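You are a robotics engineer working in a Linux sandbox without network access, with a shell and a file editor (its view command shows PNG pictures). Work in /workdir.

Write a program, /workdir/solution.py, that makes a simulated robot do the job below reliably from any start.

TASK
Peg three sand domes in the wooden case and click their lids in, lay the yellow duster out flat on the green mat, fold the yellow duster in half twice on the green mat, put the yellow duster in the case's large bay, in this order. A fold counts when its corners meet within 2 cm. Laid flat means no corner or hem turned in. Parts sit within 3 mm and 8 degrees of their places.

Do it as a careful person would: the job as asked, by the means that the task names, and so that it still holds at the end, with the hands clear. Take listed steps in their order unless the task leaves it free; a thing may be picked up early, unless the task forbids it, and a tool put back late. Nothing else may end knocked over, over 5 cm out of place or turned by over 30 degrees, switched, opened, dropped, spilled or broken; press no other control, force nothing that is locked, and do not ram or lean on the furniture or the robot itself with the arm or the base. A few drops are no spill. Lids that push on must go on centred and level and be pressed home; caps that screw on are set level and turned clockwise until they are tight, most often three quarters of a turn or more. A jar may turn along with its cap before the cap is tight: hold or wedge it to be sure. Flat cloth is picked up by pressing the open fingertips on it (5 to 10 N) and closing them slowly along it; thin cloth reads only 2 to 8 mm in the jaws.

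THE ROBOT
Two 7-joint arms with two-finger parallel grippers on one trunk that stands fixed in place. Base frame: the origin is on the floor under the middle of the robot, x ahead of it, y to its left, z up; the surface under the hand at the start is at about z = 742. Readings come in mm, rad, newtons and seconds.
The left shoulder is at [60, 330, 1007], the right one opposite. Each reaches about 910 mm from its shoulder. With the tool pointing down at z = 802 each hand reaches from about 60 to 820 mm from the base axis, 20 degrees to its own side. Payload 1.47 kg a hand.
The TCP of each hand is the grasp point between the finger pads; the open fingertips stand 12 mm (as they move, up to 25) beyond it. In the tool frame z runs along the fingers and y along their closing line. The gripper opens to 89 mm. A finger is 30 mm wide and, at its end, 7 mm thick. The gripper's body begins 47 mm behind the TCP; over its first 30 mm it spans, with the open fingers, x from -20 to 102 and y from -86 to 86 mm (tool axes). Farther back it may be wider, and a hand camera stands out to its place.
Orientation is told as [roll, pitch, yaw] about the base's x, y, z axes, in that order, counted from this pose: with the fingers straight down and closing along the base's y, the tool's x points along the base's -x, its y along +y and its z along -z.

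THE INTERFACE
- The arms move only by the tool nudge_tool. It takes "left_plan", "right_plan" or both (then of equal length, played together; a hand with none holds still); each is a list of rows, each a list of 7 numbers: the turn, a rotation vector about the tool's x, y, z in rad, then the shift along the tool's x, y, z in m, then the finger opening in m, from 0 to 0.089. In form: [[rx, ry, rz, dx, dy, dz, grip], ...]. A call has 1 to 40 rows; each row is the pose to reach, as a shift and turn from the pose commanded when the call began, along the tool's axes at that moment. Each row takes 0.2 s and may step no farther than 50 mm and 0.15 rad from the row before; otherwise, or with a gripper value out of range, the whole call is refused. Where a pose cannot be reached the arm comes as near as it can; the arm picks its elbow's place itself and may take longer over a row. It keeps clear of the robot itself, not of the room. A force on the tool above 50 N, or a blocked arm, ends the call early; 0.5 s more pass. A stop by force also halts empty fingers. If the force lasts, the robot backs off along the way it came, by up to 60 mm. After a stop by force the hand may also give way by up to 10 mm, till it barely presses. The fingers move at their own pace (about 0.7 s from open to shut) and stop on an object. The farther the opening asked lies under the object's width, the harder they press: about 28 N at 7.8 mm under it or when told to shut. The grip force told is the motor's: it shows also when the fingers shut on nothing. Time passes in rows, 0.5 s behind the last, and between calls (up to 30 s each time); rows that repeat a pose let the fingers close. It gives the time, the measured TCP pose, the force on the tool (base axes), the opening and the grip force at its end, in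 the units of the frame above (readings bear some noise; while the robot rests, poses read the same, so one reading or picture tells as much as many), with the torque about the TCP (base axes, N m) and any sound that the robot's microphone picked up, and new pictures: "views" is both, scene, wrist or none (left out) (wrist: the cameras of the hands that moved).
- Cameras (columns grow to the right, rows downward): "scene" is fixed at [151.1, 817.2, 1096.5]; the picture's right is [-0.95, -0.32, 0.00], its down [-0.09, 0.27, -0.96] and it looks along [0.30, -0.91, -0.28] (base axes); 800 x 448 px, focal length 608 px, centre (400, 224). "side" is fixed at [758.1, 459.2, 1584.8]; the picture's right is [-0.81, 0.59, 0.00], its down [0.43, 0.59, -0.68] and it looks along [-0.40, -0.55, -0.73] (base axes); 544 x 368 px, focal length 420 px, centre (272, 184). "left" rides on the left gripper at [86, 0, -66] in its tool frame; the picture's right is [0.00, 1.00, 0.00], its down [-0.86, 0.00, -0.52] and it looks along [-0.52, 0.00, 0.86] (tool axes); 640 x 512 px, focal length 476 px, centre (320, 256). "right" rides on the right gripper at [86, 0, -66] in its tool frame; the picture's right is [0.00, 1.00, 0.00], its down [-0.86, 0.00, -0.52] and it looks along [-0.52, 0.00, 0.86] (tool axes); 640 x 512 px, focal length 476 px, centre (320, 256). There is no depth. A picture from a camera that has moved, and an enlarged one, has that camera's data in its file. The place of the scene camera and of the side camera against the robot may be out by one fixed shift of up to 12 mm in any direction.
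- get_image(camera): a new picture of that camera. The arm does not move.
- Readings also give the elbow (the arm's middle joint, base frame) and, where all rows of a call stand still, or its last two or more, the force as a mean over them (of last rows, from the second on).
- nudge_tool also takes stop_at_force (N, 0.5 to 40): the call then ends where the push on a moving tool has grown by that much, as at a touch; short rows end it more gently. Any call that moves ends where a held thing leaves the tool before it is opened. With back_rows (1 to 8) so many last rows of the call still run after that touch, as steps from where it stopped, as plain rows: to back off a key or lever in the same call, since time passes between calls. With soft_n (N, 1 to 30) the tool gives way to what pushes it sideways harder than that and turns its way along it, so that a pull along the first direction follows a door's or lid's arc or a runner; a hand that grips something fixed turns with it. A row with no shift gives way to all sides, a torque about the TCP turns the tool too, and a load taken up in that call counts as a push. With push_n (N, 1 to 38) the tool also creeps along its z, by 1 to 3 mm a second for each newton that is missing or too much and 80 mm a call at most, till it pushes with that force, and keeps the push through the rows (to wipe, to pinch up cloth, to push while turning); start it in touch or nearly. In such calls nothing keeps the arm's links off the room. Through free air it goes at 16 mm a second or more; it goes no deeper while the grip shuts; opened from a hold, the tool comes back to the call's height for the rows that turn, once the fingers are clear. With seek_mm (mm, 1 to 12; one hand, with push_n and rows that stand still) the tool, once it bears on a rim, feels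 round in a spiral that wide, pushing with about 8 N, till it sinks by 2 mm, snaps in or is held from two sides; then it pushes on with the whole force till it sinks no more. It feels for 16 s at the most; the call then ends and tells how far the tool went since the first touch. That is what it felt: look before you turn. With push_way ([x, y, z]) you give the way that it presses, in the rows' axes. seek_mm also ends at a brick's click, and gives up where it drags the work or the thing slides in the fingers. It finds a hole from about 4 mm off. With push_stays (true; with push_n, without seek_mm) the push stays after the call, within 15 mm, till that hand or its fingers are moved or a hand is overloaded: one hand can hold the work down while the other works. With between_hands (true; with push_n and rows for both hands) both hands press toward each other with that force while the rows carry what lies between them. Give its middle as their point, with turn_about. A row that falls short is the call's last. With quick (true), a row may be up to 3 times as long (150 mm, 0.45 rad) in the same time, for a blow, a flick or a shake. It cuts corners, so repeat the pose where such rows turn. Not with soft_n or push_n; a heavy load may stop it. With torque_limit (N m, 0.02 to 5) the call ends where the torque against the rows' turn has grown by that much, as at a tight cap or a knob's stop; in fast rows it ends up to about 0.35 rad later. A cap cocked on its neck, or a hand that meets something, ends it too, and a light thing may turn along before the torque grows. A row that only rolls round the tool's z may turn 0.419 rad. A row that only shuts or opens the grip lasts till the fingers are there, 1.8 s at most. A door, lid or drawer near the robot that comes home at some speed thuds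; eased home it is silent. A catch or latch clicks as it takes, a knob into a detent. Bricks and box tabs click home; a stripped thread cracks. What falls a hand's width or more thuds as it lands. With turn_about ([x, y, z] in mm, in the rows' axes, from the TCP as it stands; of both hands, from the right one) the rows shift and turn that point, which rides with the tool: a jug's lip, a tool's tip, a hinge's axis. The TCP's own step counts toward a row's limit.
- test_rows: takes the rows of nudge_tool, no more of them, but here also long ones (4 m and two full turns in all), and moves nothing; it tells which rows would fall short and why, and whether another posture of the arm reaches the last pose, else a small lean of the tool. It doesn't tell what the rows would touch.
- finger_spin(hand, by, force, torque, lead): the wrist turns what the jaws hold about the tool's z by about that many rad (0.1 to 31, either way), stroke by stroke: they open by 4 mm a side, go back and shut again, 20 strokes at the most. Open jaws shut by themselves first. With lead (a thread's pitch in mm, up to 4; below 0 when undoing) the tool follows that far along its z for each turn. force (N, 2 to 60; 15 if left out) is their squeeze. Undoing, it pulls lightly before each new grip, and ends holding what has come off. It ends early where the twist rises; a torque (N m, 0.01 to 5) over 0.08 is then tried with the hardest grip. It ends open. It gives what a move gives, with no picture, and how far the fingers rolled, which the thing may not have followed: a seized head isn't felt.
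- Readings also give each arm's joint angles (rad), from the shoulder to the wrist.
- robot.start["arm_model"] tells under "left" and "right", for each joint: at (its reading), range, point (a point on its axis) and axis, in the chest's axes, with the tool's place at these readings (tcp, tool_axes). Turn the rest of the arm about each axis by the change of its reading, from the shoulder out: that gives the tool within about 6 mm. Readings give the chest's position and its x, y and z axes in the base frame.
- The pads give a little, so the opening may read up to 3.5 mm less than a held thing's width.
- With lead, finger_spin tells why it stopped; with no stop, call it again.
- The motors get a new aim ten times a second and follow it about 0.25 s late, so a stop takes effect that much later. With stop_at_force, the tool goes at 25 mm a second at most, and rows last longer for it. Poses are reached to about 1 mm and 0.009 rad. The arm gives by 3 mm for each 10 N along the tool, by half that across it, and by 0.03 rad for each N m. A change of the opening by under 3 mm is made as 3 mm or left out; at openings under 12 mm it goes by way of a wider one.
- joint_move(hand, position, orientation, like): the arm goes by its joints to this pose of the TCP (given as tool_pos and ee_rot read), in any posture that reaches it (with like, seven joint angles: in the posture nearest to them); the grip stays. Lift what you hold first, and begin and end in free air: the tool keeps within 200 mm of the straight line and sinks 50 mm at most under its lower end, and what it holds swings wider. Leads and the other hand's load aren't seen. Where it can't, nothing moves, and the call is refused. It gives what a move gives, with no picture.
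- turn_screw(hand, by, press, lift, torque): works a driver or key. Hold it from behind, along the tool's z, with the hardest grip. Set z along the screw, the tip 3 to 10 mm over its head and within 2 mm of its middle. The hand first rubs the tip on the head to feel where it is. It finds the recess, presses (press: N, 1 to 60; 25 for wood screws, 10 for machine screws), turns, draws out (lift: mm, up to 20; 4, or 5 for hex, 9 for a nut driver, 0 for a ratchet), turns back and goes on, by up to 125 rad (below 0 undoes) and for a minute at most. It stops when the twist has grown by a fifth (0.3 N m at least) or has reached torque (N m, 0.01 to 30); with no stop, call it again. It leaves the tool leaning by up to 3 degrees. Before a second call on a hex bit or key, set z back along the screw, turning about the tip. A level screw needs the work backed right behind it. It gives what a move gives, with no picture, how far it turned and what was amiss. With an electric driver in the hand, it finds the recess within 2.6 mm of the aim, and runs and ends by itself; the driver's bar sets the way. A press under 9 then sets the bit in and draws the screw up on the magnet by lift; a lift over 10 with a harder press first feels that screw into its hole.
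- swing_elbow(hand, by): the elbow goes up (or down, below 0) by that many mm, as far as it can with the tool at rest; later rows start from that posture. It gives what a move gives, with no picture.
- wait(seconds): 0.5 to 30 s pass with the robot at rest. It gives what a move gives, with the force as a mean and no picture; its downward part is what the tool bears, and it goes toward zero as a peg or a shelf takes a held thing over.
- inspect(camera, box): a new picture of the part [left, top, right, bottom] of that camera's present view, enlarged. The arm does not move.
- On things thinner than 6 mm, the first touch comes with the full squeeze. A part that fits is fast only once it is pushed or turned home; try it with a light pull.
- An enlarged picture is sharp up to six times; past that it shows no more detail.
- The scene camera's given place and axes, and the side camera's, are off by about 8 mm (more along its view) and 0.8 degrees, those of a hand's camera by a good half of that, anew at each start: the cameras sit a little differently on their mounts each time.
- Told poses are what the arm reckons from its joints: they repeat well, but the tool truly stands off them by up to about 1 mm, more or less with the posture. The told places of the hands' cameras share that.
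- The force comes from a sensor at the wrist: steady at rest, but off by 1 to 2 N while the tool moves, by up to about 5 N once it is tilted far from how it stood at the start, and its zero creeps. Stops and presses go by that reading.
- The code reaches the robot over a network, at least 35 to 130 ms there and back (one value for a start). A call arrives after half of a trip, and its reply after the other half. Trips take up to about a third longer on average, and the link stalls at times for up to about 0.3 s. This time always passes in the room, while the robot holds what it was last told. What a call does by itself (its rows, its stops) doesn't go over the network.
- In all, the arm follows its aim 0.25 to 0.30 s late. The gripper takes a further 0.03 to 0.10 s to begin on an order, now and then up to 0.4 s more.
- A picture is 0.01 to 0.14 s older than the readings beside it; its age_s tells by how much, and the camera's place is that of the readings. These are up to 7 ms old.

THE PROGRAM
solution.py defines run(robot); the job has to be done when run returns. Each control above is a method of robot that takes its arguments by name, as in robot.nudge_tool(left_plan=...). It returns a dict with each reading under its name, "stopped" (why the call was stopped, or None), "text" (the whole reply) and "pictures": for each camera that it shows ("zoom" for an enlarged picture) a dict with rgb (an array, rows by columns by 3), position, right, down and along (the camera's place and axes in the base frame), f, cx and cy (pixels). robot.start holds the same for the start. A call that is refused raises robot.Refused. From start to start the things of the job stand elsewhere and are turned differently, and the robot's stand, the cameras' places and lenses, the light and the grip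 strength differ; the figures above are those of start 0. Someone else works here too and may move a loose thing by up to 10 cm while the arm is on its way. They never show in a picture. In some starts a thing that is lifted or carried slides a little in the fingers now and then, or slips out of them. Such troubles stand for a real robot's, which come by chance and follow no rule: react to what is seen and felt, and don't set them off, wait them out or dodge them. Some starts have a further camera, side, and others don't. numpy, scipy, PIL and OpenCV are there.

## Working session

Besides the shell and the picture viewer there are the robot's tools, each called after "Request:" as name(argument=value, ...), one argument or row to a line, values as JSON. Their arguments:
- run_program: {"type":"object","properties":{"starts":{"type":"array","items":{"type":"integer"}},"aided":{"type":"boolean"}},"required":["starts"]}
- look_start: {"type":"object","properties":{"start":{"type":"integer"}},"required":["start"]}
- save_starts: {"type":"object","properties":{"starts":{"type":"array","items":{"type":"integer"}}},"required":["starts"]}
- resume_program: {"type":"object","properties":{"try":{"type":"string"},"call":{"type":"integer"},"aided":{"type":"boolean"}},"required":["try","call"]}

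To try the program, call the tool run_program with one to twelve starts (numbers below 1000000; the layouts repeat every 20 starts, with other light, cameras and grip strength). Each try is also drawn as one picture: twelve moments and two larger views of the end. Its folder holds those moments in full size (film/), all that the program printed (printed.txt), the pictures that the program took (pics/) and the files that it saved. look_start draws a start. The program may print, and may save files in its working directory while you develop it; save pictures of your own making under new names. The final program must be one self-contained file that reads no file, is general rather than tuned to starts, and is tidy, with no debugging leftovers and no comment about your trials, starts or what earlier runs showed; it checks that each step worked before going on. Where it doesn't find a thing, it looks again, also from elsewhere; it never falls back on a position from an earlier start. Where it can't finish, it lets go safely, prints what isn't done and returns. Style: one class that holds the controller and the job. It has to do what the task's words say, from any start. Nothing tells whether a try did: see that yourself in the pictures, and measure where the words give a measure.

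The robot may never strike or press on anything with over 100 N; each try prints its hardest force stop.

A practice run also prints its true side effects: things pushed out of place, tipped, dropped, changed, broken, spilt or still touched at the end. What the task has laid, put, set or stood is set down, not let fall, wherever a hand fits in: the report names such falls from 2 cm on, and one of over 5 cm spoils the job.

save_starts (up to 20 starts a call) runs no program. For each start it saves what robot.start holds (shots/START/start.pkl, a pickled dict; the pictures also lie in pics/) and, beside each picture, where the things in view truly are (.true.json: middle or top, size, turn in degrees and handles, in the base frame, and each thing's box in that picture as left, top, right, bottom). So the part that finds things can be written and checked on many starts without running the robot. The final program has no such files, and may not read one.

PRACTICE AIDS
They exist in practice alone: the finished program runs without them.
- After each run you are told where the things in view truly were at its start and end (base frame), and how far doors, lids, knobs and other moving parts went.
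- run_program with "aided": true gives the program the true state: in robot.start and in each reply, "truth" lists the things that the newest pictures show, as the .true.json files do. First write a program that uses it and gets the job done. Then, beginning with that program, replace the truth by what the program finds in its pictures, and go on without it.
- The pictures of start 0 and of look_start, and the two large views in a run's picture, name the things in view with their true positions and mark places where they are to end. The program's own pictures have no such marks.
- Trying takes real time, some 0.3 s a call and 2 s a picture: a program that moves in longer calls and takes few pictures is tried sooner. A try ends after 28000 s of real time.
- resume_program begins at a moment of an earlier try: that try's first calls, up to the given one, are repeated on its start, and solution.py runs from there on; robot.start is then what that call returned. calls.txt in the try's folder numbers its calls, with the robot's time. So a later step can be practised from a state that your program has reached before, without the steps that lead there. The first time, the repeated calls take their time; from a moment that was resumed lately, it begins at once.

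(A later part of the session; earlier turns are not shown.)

View /workdir/tmp/a.png

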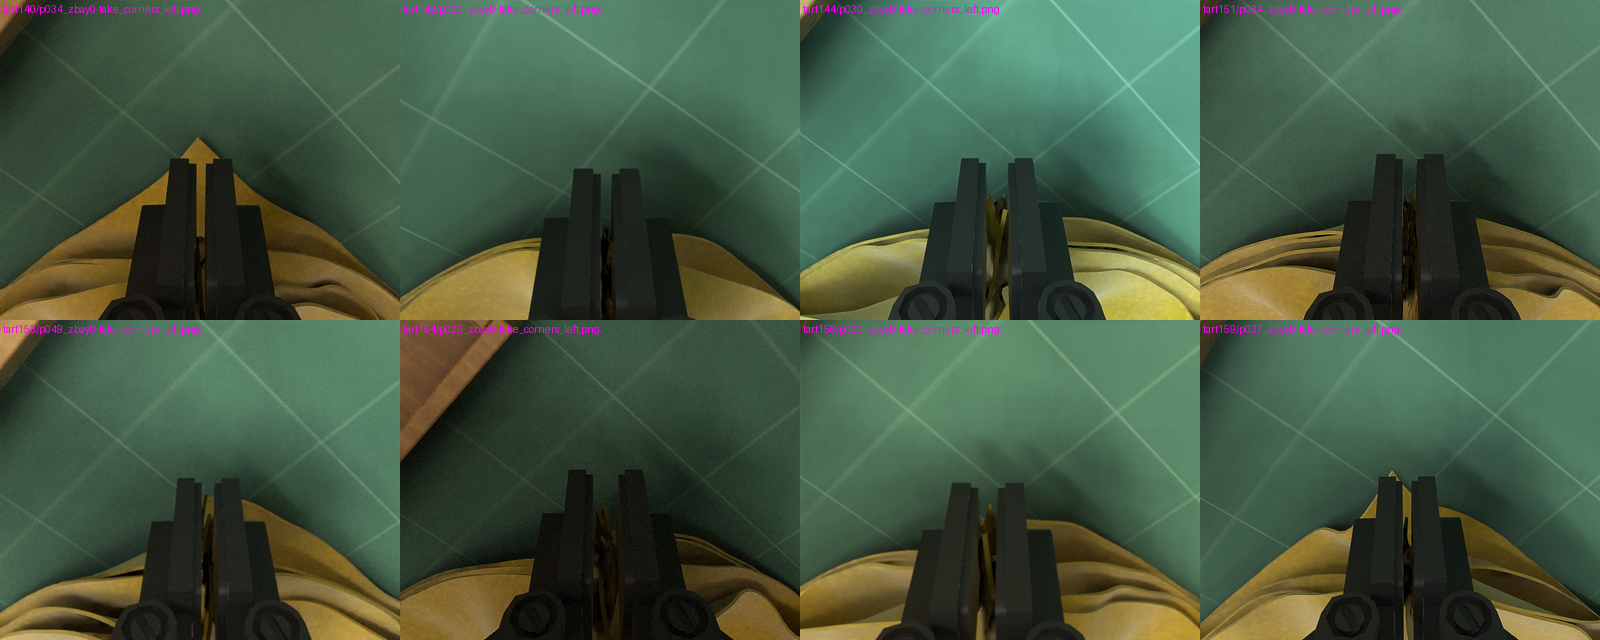

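```bash
cd /workdir; ls src tools; wc -l src/*.py; cat src/a_head.py src/a_solid.py
```

```text
src:
a_head.py
a_solid.py
b_job.py
b_motion.py
c_fit.py
c_vision.py
d_0survey.py
d_1parts.py
e_cloth.py
e_fold.py
f_job.py
x_cloth.py
x_flip.py
x_fold.py
x_full.py
x_grip.py
x_parts.py
x_pinch.py
x_res.py
x_run.py
x_scoop.py
x_stroke.py
x_survey.py
x_touch.py
y_state.py
z_debug.py

tools:
build.sh
cal.py
coarse.py
corner.py
crease.py
cropm.py
dims.py
dims2.py
domefit.py
domeprof.py
e3.py
e47.py
e47b.py
e47c.py
e48.py
e49.py
e50.py
e51.py
e52.py
e53.py
e54.py
ed.py
f1.py
f1b.py
fits.py
foldgeo.py
grasps.py
grid.py
ins.py
ins2.py
kin.py
mock.py
mock2.py
mockall.py
mockflat.py
mockflip.py
mockfold.py
mockstroke.py
montage.py
nf.py
pics.py
pinches.py
pr.sh
prof.py
relay.py
rounds.py
rs.sh
seq.py
spots.py
state.py
sum.py
tr.py
util.py
   153 src/a_head.py
    26 src/a_solid.py
     3 src/b_job.py
   295 src/b_motion.py
   116 src/c_fit.py
   143 src/c_vision.py
   192 src/d_0survey.py
   332 src/d_1parts.py
   517 src/e_cloth.py
   328 src/e_fold.py
    21 src/f_job.py
    22 src/x_cloth.py
    88 src/x_flip.py
    26 src/x_fold.py
    12 src/x_full.py
    52 src/x_grip.py
    18 src/x_parts.py
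    47 src/x_pinch.py
    17 src/x_res.py
    13 src/x_run.py
     8 src/x_scoop.py
     7 src/x_stroke.py
    42 src/x_survey.py
    31 src/x_touch.py
     2 src/y_state.py
    74 src/z_debug.py
  2585 total
"""Pegs three domes in the case, clicks their lids in, then flattens, folds and stows the duster.

Lengths are in mm and angles in rad, in the base frame. A hand's attitude is (yaw, lean x, lean y):
the fingers point from straight down towards (lean x, lean y) by that vector's length.
"""
import itertools
from contextlib import suppress
import json, time  #dbg
from types import SimpleNamespace

import cv2
import numpy as np
from PIL import Image  #dbg
from scipy.optimize import least_squares
from scipy.spatial.distance import cdist
from scipy.spatial.transform import Rotation

HANDS = ('left', 'right')
SIGN = {'left': 1, 'right': -1}
OTHER = {'left': 'right', 'right': 'left'}
TIME_LIMIT = 2700
TABLE = 742.0
DOWN = np.diag([-1.0, 1.0, -1.0])
UP = np.array([0.0, 0.0, 1.0])
CAMERA, CAMERA_TILT = np.array([86.0, 0.0, -66.0]), 0.544
FINGERTIP = np.array([0.0, 0.0, 25.0])
PAD = 29.0
UPPER_ARM, FOREARM = 297.7, 351.2
# Balls that enclose a hand (tool axes), and the radii of those along its arm from the wrist back.
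HAND_BALLS = np.array([[0, 0, 5, 22], [0, 0, -60, 48], [80, 0, -70, 34], [0, 0, -125, 48], [0, 0, -190, 50],
                       [0, 0, -247, 62]], float)
RADII = np.r_[HAND_BALLS[:, 3], 75, 60, 65, 90, 65]
HAND_EDGES = np.array([[102, 28, -47], [102, -28, -47], [104, 0, -80], [-20, 62, -47], [-20, -62, -47],
                       [20, 62, -47], [20, -62, -47], [-45, 0, -95]], float)
# Points on a finger: across it, outward from its pad, and back from its tip.
FINGER = np.array([(x, y, z) for x in np.linspace(-14.5, 14.5, 7) for y, z in (
    (0, 0), (3.5, 0), (7, 0), (7, 4), (7, 8), (7, 12), (12, 17), (12, 21), (20, 26), (20, 34), (20, 45),
    (0, 6), (0, 12), (0, 18), (0, 24))])
LEANS = np.array([v for v in itertools.product(np.arange(-20, 21) * 0.05, repeat=2) if np.hypot(*v) < 1.03])

GRID = 50.0
CASE_HALF, BOARD_HALF = np.array([152.0, 115.0]), np.array([100.0, 55.0])
CASE_FLOOR, CASE_TOP, BOARD_TOP, PEG_TOP = TABLE + 6, TABLE + 24, TABLE + 8, TABLE + 13.3
BAY_OFFSET, BAY_HALF, PEG_OFFSET, PEG_BAY_HALF = 37.0, 109.0, -112.2, 33.8
PEG_ROW = (-68.5, 0.0, 68.5)
DUSTER = np.array([312.0, 330.0])
SIDE = DUSTER.mean()
# The first fold's upper layer is laid this much ahead, since it is the inner one in the second and so gains length.
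LEAD = 5.0


class Trouble(Exception):
    """A step did not go as planned."""


class Slipped(Trouble):
    """What a hand held has left it."""


def unit(v):
    v = np.asarray(v, float)
    return v / np.maximum(np.linalg.norm(v, axis=-1, keepdims=True), 1e-9)


def norm(v):
    return np.linalg.norm(v, axis=-1)


def wrap(angle, period=2 * np.pi):
    return (angle + period / 2) % period - period / 2


def heading(angle):
    return np.array([np.cos(angle), np.sin(angle)])


def bearing(v):
    return np.arctan2(v[..., 1], v[..., 0])


def perp(v):
    return np.array([-v[1], v[0]])


def cross(a, b):
    return a[..., 0] * b[..., 1] - a[..., 1] * b[..., 0]


def at(xy, z):
    return np.array([xy[0], xy[1], z], float)


def local(xy, pose):
    """Places in the axes of a pose (x, y, angle) on the table."""
    ahead = heading(pose[2])
    return (np.asarray(xy)[..., :2] - pose[:2]) @ np.stack([ahead, perp(ahead)], 1)


def placed(xy, pose):
    ahead = heading(pose[2])
    return pose[:2] + np.asarray(xy) @ np.stack([ahead, perp(ahead)])


def outside(*beyond):
    """The distance from a block, given how far a point lies beyond each pair of its faces; negative within."""
    beyond = np.stack(np.broadcast_arrays(*beyond), -1)
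    return norm(np.maximum(beyond, 0)) + np.minimum(beyond.max(-1), 0)


def tip_length(opening):
    """How far the fingertips stand beyond the TCP."""
    return FINGERTIP[2] - 13 * (opening / 89) ** 2.5


def finger_points(opening):
    return np.concatenate([FINGER * [1, side, -1] + [0, side * opening / 2, tip_length(opening)] for side in (1, -1)])


def axes_of(attitude):
    """The tool's axes (columns) for one attitude or an array of them."""
    o = np.asarray(attitude, float)
    zero = np.zeros_like(o[..., 0])
    lean = Rotation.from_rotvec(np.stack([o[..., 2], -o[..., 1], zero], -1))
    return (lean * Rotation.from_rotvec(np.stack([zero, zero, o[..., 0]], -1))).as_matrix() @ DOWN


def attitude_of(axes, yaw_near):
    lean = unit(axes[:2, 2]) * np.arccos(np.clip(-axes[2, 2], -1, 1))
    upright = Rotation.from_rotvec([-lean[1], lean[0], 0]).as_matrix() @ axes
    return np.array([yaw_near + wrap(bearing(-upright[:2, 0]) - yaw_near), *lean])


def angle_between(axes_a, axes_b):
    return Rotation.from_matrix(axes_a.T @ axes_b).magnitude()


def project(pic, points):
    d = np.asarray(points, float) - pic['position']
    depth = np.maximum(d @ pic['along'], 1e-3)
    return np.stack([pic['cx'] + pic['f'] * (d @ pic['right']) / depth,
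                     pic['cy'] + pic['f'] * (d @ pic['down']) / depth], -1)


def rays(pic, pixels):
    uv = np.asarray(pixels, float)
    return pic['along'] + ((uv[..., :1] - pic['cx']) * pic['right'] + (uv[..., 1:] - pic['cy']) * pic['down']) / pic['f']


def on_plane(pic, pixels, z):
    d = rays(pic, pixels)
    return pic['position'] + d * (z - pic['position'][2]) / d[..., 2:]


def sphere_points(count):
    k = np.arange(count) + 0.5
    z = 1 - 2 * k / count
    return np.c_[np.sqrt(1 - z * z)[:, None] * heading(2.39996 * k).T, z]


def turned(kind, parts, rings, step, **handling):
    """A turned thing: convex parts as (radius, height) from its middle, its creases, and the spacing of the points
    that stand for its edges. For handling: its width in the jaws, their opening round it, how far below its middle
    the fingertips may go (best first), how far the hand may lean to put it in, and the height of its middle once
    it is in its place."""
    return SimpleNamespace(kind=kind, parts=[np.array(p, float) for p in parts], rings=rings, step=step, outlines={},
                           radius=max(r for p in parts for r, _ in p), foot=-parts[0][0][1], **handling)


LID = turned('lid', [[(5.6, -6.75), (5.6, -0.25)], [(7.3, -0.25), (7.3, 0.3)], [(6.1, 0.3), (6.1, 1.6), (5.7, 2.4), (4.2, 3.1)]],
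             [(5.6, -6.75), (7.3, -0.25), (7.3, 0.3), (6.1, 0.3)], 0.8,
             width=14.4, opening=22, depths=(3.7,), slant=0.23, seat=CASE_FLOOR + 36.3)
DOME = turned('dome', [[(22.6, -18), (22.4, -17), (20.5, -13.5)],
                       [(20.5, -13.5), (20.5, -3), (20.3, 1), (19.6, 5), (18.3, 9), (15.8, 13), (12.2, 16), (9, 18)]],
              [(8.3, 18), (6.35, 18)], 1.8, width=40.8, opening=52, depths=(9, 7, 5), slant=0.55, seat=CASE_FLOOR + 18)
PEG = turned('peg', [[(12.2, -7), (12.2, -0.6), (11.6, 0)]], [(11.6, 0)], 1.5)
AXES = sphere_points(360)
LID_HANDLE = 6.4
```

```bash
cd /workdir; cat src/e_fold.py
```

```text
    # ------------------------------------------------------------------ the duster: folding and stowing

    @staticmethod
    def corner_of(outline, guess, onward, outward, within=(55, 55)):
        """The corner of an outline near guess that points these two ways; None if it has none there."""
        points = (outline - guess) @ np.stack([onward, outward], 1)
        points = points[(abs(points) < within).all(1)]
        if len(points) < 15:
            return None
        back = points[points.sum(1).argmax()] - points
        edges = [points[(back[:, 1 - k] > 10) & (back[:, 1 - k] < 38) & (back[:, k] < 9), k] for k in (0, 1)]
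        return guess + np.percentile(edges[0], 80) * onward + np.percentile(edges[1], 80) * outward if min(map(len, edges)) > 3 else None

    def outline_seen(self, hand):
        """Where a hand's camera sees the duster border on the mat, taking it to lie flat."""
        pic = self.picture(hand)
        mask = self.duster_mask(pic)
        if mask is None:
            return np.zeros((0, 2))
        red, _, _ = self.tints(pic)
        beside_mat = cv2.dilate(((red < 0.15) & (mask == 0)).astype(np.uint8), np.ones((9, 9), np.uint8))
        pixels = np.concatenate(cv2.findContours(mask, cv2.RETR_EXTERNAL, cv2.CHAIN_APPROX_NONE)[0])[:, 0]
        pixels = pixels[(pixels > 1).all(1) & (pixels < np.array(mask.shape[::-1]) - 2).all(1) & (beside_mat[pixels[:, 1], pixels[:, 0]] > 0)]
        return on_plane(pic, pixels, TABLE + 2)[:, :2]

    def hem_of(self, square, way, leftward=(-1, 1)):
        """The side of the duster that faces this way, with each hand's corner of it."""
        k = int(np.argmax((square.corners + np.roll(square.corners, -1, 0)) @ way))
        ends = np.roll(square.corners, -k, 0)[:2]
        inward = perp(unit(ends[1] - ends[0]))
        hem = SimpleNamespace(inward=inward, across=perp(inward) * np.sign(perp(inward) @ leftward),
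                              length=square.sides[1 - k % 2::2].mean(), corners={})
        for h, end in zip(HANDS, sorted(ends, key=lambda end: -end @ hem.across)):
            corner = self.corner_of(square.line, end, -inward, SIGN[h] * hem.across)
            hem.corners[h] = end if corner is None else corner
        hem.breadth = norm(hem.corners['left'] - hem.corners['right'])
        return hem

    def pose_at(self, hand, point, attitude, opening=0):
        """The pose, or array of poses, with the holding end of the fingertips at point, and no part of them lower."""
        axes, end = axes_of(attitude), self.end[hand]
        rise = PAD / 2 * (abs(axes[..., 2, :1]) + end * axes[..., 2, :1]) + (opening / 2 + 7) * abs(axes[..., 2, 1:2])
        return SimpleNamespace(place=point - axes @ [end * PAD / 2, 0, tip_length(opening)] + UP * rise, attitude=attitude)

    def facing(self, hand, place, way, bias=0.0):
        """The yaw that turns the fingertips' holding ends this way, or the nearest that the wrist allows."""
        easy = self.easy_yaw(hand, place)
        return easy + np.clip(bias + wrap(bearing(-self.end[hand] * way) - easy - bias), -2.75, 2.75)

    def astride(self, hand, corner, into, depth, bias):
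        """The pose with a fingertip on either side of a corner, as nearly upright as the arm allows."""
        yaw, opening = self.facing(hand, corner, into, bias), min(2 * depth + 26, 88)
        attitudes = np.c_[np.full(17, yaw), np.outer(np.linspace(0.08, 0.76, 17), self.end[hand] * heading(yaw))]
        places = self.pose_at(hand, at(corner + into * depth, TABLE), attitudes, opening).place
        lack = self.misfit(hand, places, attitudes)
        k = np.argmin(lack + np.arange(17))
        self.log('astride', hand, np.round(attitudes[k], 2), round(lack[k]))  #dbg
        if lack[k] > 12:
            raise Trouble('a corner is out of reach')
        return SimpleNamespace(place=places[k], attitude=attitudes[k], opening=opening)

    def leanings(self, hand, points, yaw, lean, level=False):
        """The attitudes nearest to a lean in which a hand passes through points, their costs, and the arm at
        each point. Level, both fingertips stay at one height."""
        leans = np.outer(np.arange(-16, 17) * 0.05, heading(yaw)) if level else LEANS[::2]
        attitudes = np.c_[np.full(len(leans), yaw), leans]
        poses = self.pose_at(hand, np.tile(points, (len(attitudes), 1)), np.repeat(attitudes, len(points), 0))
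        lack = self.misfit(hand, poses.place, poses.attitude).reshape(len(attitudes), -1).max(1)
        cost = ((leans - lean) ** 2).sum(1) + lack / 15 + 3 * (lack > 15)
        best = np.argsort(cost)[:150]
        return attitudes[best], cost[best], [self.arm(hand, poses.place[best * len(points) + k], attitudes[best]).balls for k in range(len(points))]

    def stance(self, points, yaws, lean=0.0, level=False):
        """The poses in which both hands pass through their points, leaning apart as nearly so much as they can,
        clear of each other and the room."""
        across = unit((points['left'][-1] - points['right'][-1])[:2])
        (left, left_cost, left_arms), (right, right_cost, right_arms) = (
            self.leanings(h, points[h], yaws[h], -SIGN[h] * across * lean, level) for h in HANDS)
        gap = np.min(list(map(self.gaps_between, left_arms, right_arms)), 0)
        cost = left_cost[:, None] + right_cost + np.maximum(18 - gap, 0) / 20 + 3 * (gap < 0)
        i, k = np.unravel_index(cost.argmin(), cost.shape)
        self.log('stance cost %.2f gap %.0f' % (cost[i, k], gap[i, k]), np.round([left[i], right[k]], 2).tolist())  #dbg
        if cost[i, k] > 3:
            raise Trouble('the duster is out of reach')
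        return {h: [self.pose_at(h, point, attitude) for point in points[h]] for h, attitude in zip(HANDS, (left[i], right[k]))}

    @staticmethod
    def abreast(corners, inward, insets, stations):
        """Both hands' points, each inset from its corner, at stations given as (how far inward, how high)."""
        across = unit(corners['left'] - corners['right'])
        return {h: np.array([at(corners[h] - SIGN[h] * across * inset + inward * u, z) for u, z in stations])
                for h, inset in zip(HANDS, insets)}

    def carry_cloth(self, ways, **options):
        self.play({h: [(pose.place, pose.attitude, None) for pose in way] for h, way in ways.items()}, **options)
        if not all(self.holds(h) for h in ways):
            raise Trouble('the duster slipped')

    def first_fold(self, square):
        """Hangs the duster by its left hem, lays its lower half out to the right and brings that hem back over it,
        aiming at the corners that the hands see there."""
        hem, held, self.end = self.hem_of(square, np.array([0, 1.0])), 16, dict.fromkeys(HANDS, 0)
        spots = {h: self.spot(hem.corners[h] + hem.inward * held - SIGN[h] * hem.across * 30, bearing(hem.inward),
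                              -SIGN[h] * hem.across, neat=True) for h in HANDS}
        inward, across = np.array([0, -1.0]), np.array([-1.0, 0])
        origin = np.array([self.near_x + 35, self.left_y - 45])
        start = {'left': origin, 'right': origin - across * hem.breadth}
        half, hang = hem.length / 2, TABLE + hem.length - 60
        route = [[(-10, hang - 120), (-75, hang + 12)], [(-75, hang + 2), (20, hang - 16), (80, hang - 32)],
                 [(145, hang - 75), (half + 30, TABLE + half - 50), (half - 30, TABLE + 0.58 * half)], [(held + 60, TABLE + 48)]]

        def stance(corners, inward, stations, level=False, extra=0.0):
            insets = [spots[h].opening + 10 + extra for h in HANDS]
            return self.stance(self.abreast(corners, inward, insets, stations),
                               {h: self.yaw_along(h, corners[h], inward, 2 * np.pi) for h in HANDS}, level=level)

        taking = stance(hem.corners, hem.inward, [(held, TABLE)], True, -20)
        legs = [stance(start, inward, stations) for stations in route]
        self.pinch(spots, {h: [self.pose_at(h, at(spots[h].xy, TABLE), taking[h][0].attitude, spots[h].opening)]
                           + [leg[h][-1] for leg in legs] for h in HANDS}, tries=2)
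        for _ in range(2):
            for stations, hold in zip(route, (3, 0, 0, 1)):
                self.carry_cloth(stance(start, inward, stations), step=30, hold=hold)
            goal = {h: self.corner_of(self.outline_seen(h), start[h] + inward * 30, -inward, SIGN[h] * across, (95, 60)) for h in HANDS}
            self.log('corners', np.round(origin), round(hem.breadth), goal)  #dbg
            self.true_corners('look')  #dbg
            if all(corner is not None for corner in goal.values()):
                line = goal['left'] - goal['right']
                if abs(norm(line) - hem.breadth) < 15 and abs(line @ inward) < 45 and (goal['left'] - origin) @ inward < 85:
                    break
            self.log('RELAY')  #dbg
        else:
            raise Trouble('the lower corners do not lie out')
        goal = {h: corner - LEAD * across for h, corner in goal.items()}
        self.carry_cloth(stance(goal, perp(unit(line)), [(held + 4, TABLE + 28), (held, TABLE + 23)], True, (norm(line) - hem.breadth) / 2),
                         step=14, hold=1)
        self.say('end', HANDS)  #dbg
        self.true_corners('end')  #dbg
        self.release(spots)
        self.true_corners('released'); self.gaps('released')  #dbg

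    def finish_fold(self, size, allowed):
        """Looks at a fold and irons out its rucks; gives its outline if the corners meet."""
        for attempt in range(3):
            square = self.folded(self.find_duster(), size, 2.5 * allowed)
            if attempt == 2 or not self.smooth(square):
                break
        if square.off > allowed:
            raise Trouble("the duster's corners do not meet")
        return square

    def take_corners(self, hem, legs, depths, turn=0.0):
        """Squeezes all layers of a hem's corners up between the fingers, one hand after the other, standing so that
        they can follow these legs and turn outward by so much."""
        into = {h: unit(hem.inward - SIGN[h] * hem.across) for h in HANDS}
        self.park('right')
        for h, least in zip(HANDS, depths):
            corner = hem.corners[h]
            for depth in least + np.array([0, 4, 8]):
                way = [self.astride(h, corner, into[h], depth, -SIGN[h] * turn / 2)]
                if h == 'left':
                    other = self.astride('right', hem.corners['right'], into['right'], depths[1], turn / 2)
                    way.append(self.making_way(h, corner + into[h] * (depth + 14) - hem.across * 10, way[0].attitude[0], other))
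                self.hover({h: way[0].opening}, {h: way + [leg[h][-1] for leg in legs]}, 35)
                seen = self.corner_of(self.outline_seen(h), corner, -hem.inward, SIGN[h] * hem.across, (40, 40))
                self.log('corner', h, depth, np.round(corner), None if seen is None else np.round(seen))  #dbg
                if seen is not None:
                    for pose in way:
                        pose.place = pose.place + at(seen - corner, 0)
                    corner = seen
                self.gather({h: way[0]}, {h: way[0].opening}, {h: at(into[h], 0) / 4}, 8)
                self.true_corners('pinched'); self.zoom(h, self.fingertip(h), 50)  #dbg
                if self.read(h, 'width') > 1.6:
                    break
                self.log('MISS astride', h, self.read(h, 'width'))  #dbg
            else:
                raise Trouble('a corner was missed')
            if way[1:]:
                self.carry_cloth({h: way[1:]})

    def making_way(self, hand, xy, yaw, pose):
        """How a hand that holds the duster just over xy leans away, to leave the other hand room at pose."""
        point, other = at(xy, TABLE + 20), OTHER[hand]
        attitudes, costs, (arms,) = self.leanings(hand, point[None], yaw, unit(pose.place[:2] - xy) * 0.3)
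        gaps = self.gaps_between(arms, self.arm(other, pose.place[None], pose.attitude[None]).balls)[:, 0]
        k = np.argmin(costs + np.maximum(24 - gaps, 0) / 30)
        self.log('way', np.round(attitudes[k], 2), round(gaps[k]))  #dbg
        return self.pose_at(hand, point, attitudes[k])

    def set_free(self, hands, hem, stroke):
        """Opens hands, draws them outward over their corners by stroke, and lifts them."""
        self.say('end', hands)  #dbg
        self.true_corners('end')  #dbg
        self.play({h: [(self.place[h] + UP * 13 * abs(axes_of(self.attitude[h])[2, 1]), None, 26)] for h in hands}, hold=3)
        ways = {h: [self.place[h] + at((SIGN[h] * hem.across - hem.inward / 4) * stroke, z) for z in (0, 45)] for h in hands}
        for k, step in enumerate((12, 25)):
            self.play({h: [(*self.free_pose(h, ways[h][k], self.attitude[h]), None)] for h in hands}, step=step)
        self.true_corners('freed'); self.gaps('freed'); self.zoom(hands[0], at(hem.corners['left'], TABLE), 60)  #dbg

    def second_fold(self, square):
        """Lifts the near end over onto the far one, aiming at the corners that the left hand sees there. The hands
        lean apart and turn outward by half a turn, so that the corners point onward again. The left hand lets go
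        a little beyond its corner, and the right one draws the upper half back into line."""
        hem, far = (self.hem_of(square, np.array([way, 0.0])) for way in (-1, 1))
        held, slack, self.end = 27, 0.0, {'left': -1, 'right': 1}
        half, arm = hem.length / 2, hem.length / 2 - held
        route = [(-half - 0.8 * arm, 0.45 * arm, 36, 0.2, 0.45), (-half - 0.35 * arm, 0.8 * arm, 40, 0.45, 0.7),
                 (-half + 0.15 * arm, 0.85 * arm, 45, 0.7, 0.9), (-58, 0.5 * arm, 48, 1, 0.9), (-held, 18, 44, 1, 0.9)]

        def stance(u, height, inset, turned, lean):
            points = self.abreast(far.corners, hem.inward, inset + slack + np.array([-12, 12]) * turned, [(u, TABLE + height)])
            yaws = {h: self.facing(h, points[h][0], heading(bearing(hem.inward) + SIGN[h] * np.pi * (turned - 0.25)),
                                   SIGN[h] * np.pi * (turned - 0.5)) for h in HANDS}
            return self.stance(points, yaws, lean)

        self.take_corners(hem, [stance(*station) for station in route], (23, 18), np.pi)
        for station in route:
            if station is route[-1]:
                self.find_again(far, self.outline_seen('left'))
            self.carry_cloth(stance(*station), step=25, hold=1)
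            pull = (self.read('right', 'wrist_force') - self.read('left', 'wrist_force'))[:2] @ hem.across / 2
            self.log('pull', round(pull, 1), round(slack, 1), [float(self.read(h, 'width')) for h in HANDS])  #dbg
            slack += 0.6 * max(pull - 2.5, 0)
        self.set_free(['left'], far, 45)
        point = at(far.corners['right'] + far.inward * (held - 4) + far.across * (42 + slack), TABLE + 28)
        self.carry_cloth({'right': [self.pose_at('right', point, self.attitude['right'])]}, step=12, hold=1)
        self.set_free(['right'], far, 35)

    def find_again(self, hem, outline):
        """Moves a hem's corners to where an outline shows them; one that it does not show moves with the other."""
        seen = {h: self.corner_of(outline, hem.corners[h], -hem.inward, SIGN[h] * hem.across, (45, 35)) for h in HANDS}
        shifts = {h: seen[h] - hem.corners[h] for h in HANDS if seen[h] is not None}
        self.log('far', {h: np.round(c).tolist() for h, c in hem.corners.items()}, {h: np.round(s).tolist() for h, s in shifts.items()})  #dbg
        for h in HANDS:
            hem.corners[h] = hem.corners[h] + shifts.get(h, sum(shifts.values()))

    def slide(self, square):
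        """Slides the folded duster to the side of the large bay."""
        inward, goal = self.hem_of(square, np.array([-1.0, 0])).inward, placed([BAY_OFFSET, -CASE_HALF[1] - 138], self.case)
        far = self.shoulder['left'][0] + np.sqrt(max(675 ** 2 - (self.shoulder['left'][1] - goal[1] - SIDE / 4) ** 2, 0))
        goal[0] = max(min(goal[0], far - SIDE / 4), self.near_x + 65)
        yaw, self.end = self.yaw_along('right', goal, inward, np.pi / 2), {'right': 0}
        start, end = (self.pose_at('right', point, self.leanings('right', point[None], yaw + turn, 0.0, True)[0][0], 80)
                      for point, turn in ((at(square.centre, TABLE), 0), (at(goal, TABLE), wrap(self.case[2] - bearing(inward)))))
        self.press_on('right', [start, end], 80)
        self.play({'right': [(self.place['right'] + end.place - start.place, end.attitude, None)]}, step=11, hold=1, push_n=4)
        self.say('slid', ['right'])  #dbg
        self.lift(['right'], 50)

    def iron_corners(self, square, sides):
        """Irons the twice folded duster's far side: along it to the right, and out to its left corner."""
        hem = self.hem_of(square, np.array([1.0, 0]))
        if 'right' in sides:
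            self.iron(hem.corners['right'] + hem.inward * 22, -hem.across, 0.05, 76)
        if 'left' in sides:
            self.iron(hem.corners['left'], hem.across - hem.inward, 0.05, 62)

    def stow(self, square):
        """Takes the folded duster by both ends of its open side and draws it over the rim into the large bay."""
        ahead = heading(self.case[2])
        hem, held, self.end = self.hem_of(square, perp(ahead), ahead), 30, dict.fromkeys(HANDS, -1)
        bay = SimpleNamespace(inward=-perp(ahead), across=ahead, corners={
            h: placed([BAY_OFFSET + SIGN[h] * hem.breadth / 2, hem.length / 2 + 2], self.case) for h in HANDS})

        def stance(side, stations):
            points = self.abreast(side.corners, side.inward, (43, 43), stations)
            return self.stance(points, {h: self.facing(h, points[h][-1], side.inward - SIGN[h] * side.across) for h in HANDS}, 0.2)

        height = TABLE + 65
        legs = [stance(hem, [(held - 6, TABLE + 45)]), stance(bay, [(hem.length + 45, height)]), stance(bay, [(held + 55, height)]),
                stance(bay, [(held + 12, CASE_FLOOR + 36), (held, CASE_FLOOR + 18)])]
        self.take_corners(hem, legs, (27, 27))
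        for leg in legs:
            self.carry_cloth(leg, step=14)
            self.say('leg', HANDS); self.true_corners('leg')  #dbg
        self.set_free(HANDS, bay, 8)

    def folded(self, shape, size, allowed):
        """The folded duster's outline, with the mm by which it is off a rectangle of this size (along x, along y).
        Layers that do not meet would make it larger, lopsided or ragged."""
        square = shape and self.square_of(shape)
        if square is None:
            raise Trouble('the duster is not folded square')
        over = np.roll(square.sides, -square.corners.sum(1).argmax()) - np.tile(size, 2) - [LEAD, 0, 0, 0]
        square.off = max(square.wavy, square.blunt.max(), square.skew / 2, abs(over[:2] - over[2:]).max(), abs(over - 3).max() - 1)
        self.log('FOLDED', self.tag, 'off %.1f' % square.off, np.round(size), 'over', np.round(over).tolist(), 'wavy', round(square.wavy), 'blunt', np.round(square.blunt).tolist(), 'skew', round(square.skew), 'rucks', len(square.rucks)); self.gaps(self.tag)  #dbg
        if self.truth and self.tag in ('fold1', 'fold2', 'bay', 'bay0'): [self.zoom(HANDS[self.tag[:3] != 'bay'], at(c, TABLE), 45) for c in square.corners if norm(np.array(self.thing('yellow duster')['own_corners'])[:, :2] - c).min() < 40]  #dbg
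        if square.off > allowed:
            raise Trouble("the duster's corners do not meet")
        return square

    def duster_in_bay(self, size, allowed):
        square = self.folded(self.look_in_case(), size, allowed)
        self.log('in bay', np.round(abs(local(square.line, self.case) - [BAY_OFFSET, 0]).max(0)))  #dbg
        if abs(local(square.line, self.case) - [BAY_OFFSET, 0]).max() > BAY_HALF + 5:
            raise Trouble('the duster hangs over the rim of the bay')
        return square

    def put_duster_away(self):
        """Lays the duster flat, folds it twice and stows it; where a step goes wrong, it begins anew."""
        likely = []
        while True:
            square = self.flatten(likely)
            likely = [(unit([way, 1]), 0.7) for way in (-0.8, 0.8)]
            size = DUSTER[::1 if self.hem_of(square, np.array([0, 1.0])).breadth < SIDE else -1]
            try:
                self.log('FLAT'); self.tag = 'fold1'  #dbg
                self.first_fold(square)
                square = self.finish_fold(size / [1, 2], self.mode['allow'][0])
                self.tag = 'raw'  #dbg
                self.second_fold(square)
                likely = []
                self.look_over()
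                self.slide(self.folded(self.find_duster(), size / 2, 40))
                self.tag = 'slid'  #dbg
                self.iron_corners(self.folded(self.find_duster(), size / 2, 40), HANDS)
                self.tag = 'fold2'  #dbg
                square = self.folded(self.find_duster(), size / 2, self.mode['allow'][1])
                self.tag = 'bay0'  #dbg
                self.stow(square)
                self.iron_corners(self.duster_in_bay(size / 2, 40), ['left'])
                self.tag = 'bay'  #dbg
                self.duster_in_bay(size / 2, self.mode['allow'][2])
                return
            except Trouble as trouble:
                self.log('TROUBLE!', trouble)  #dbg
                self.let_go()
```

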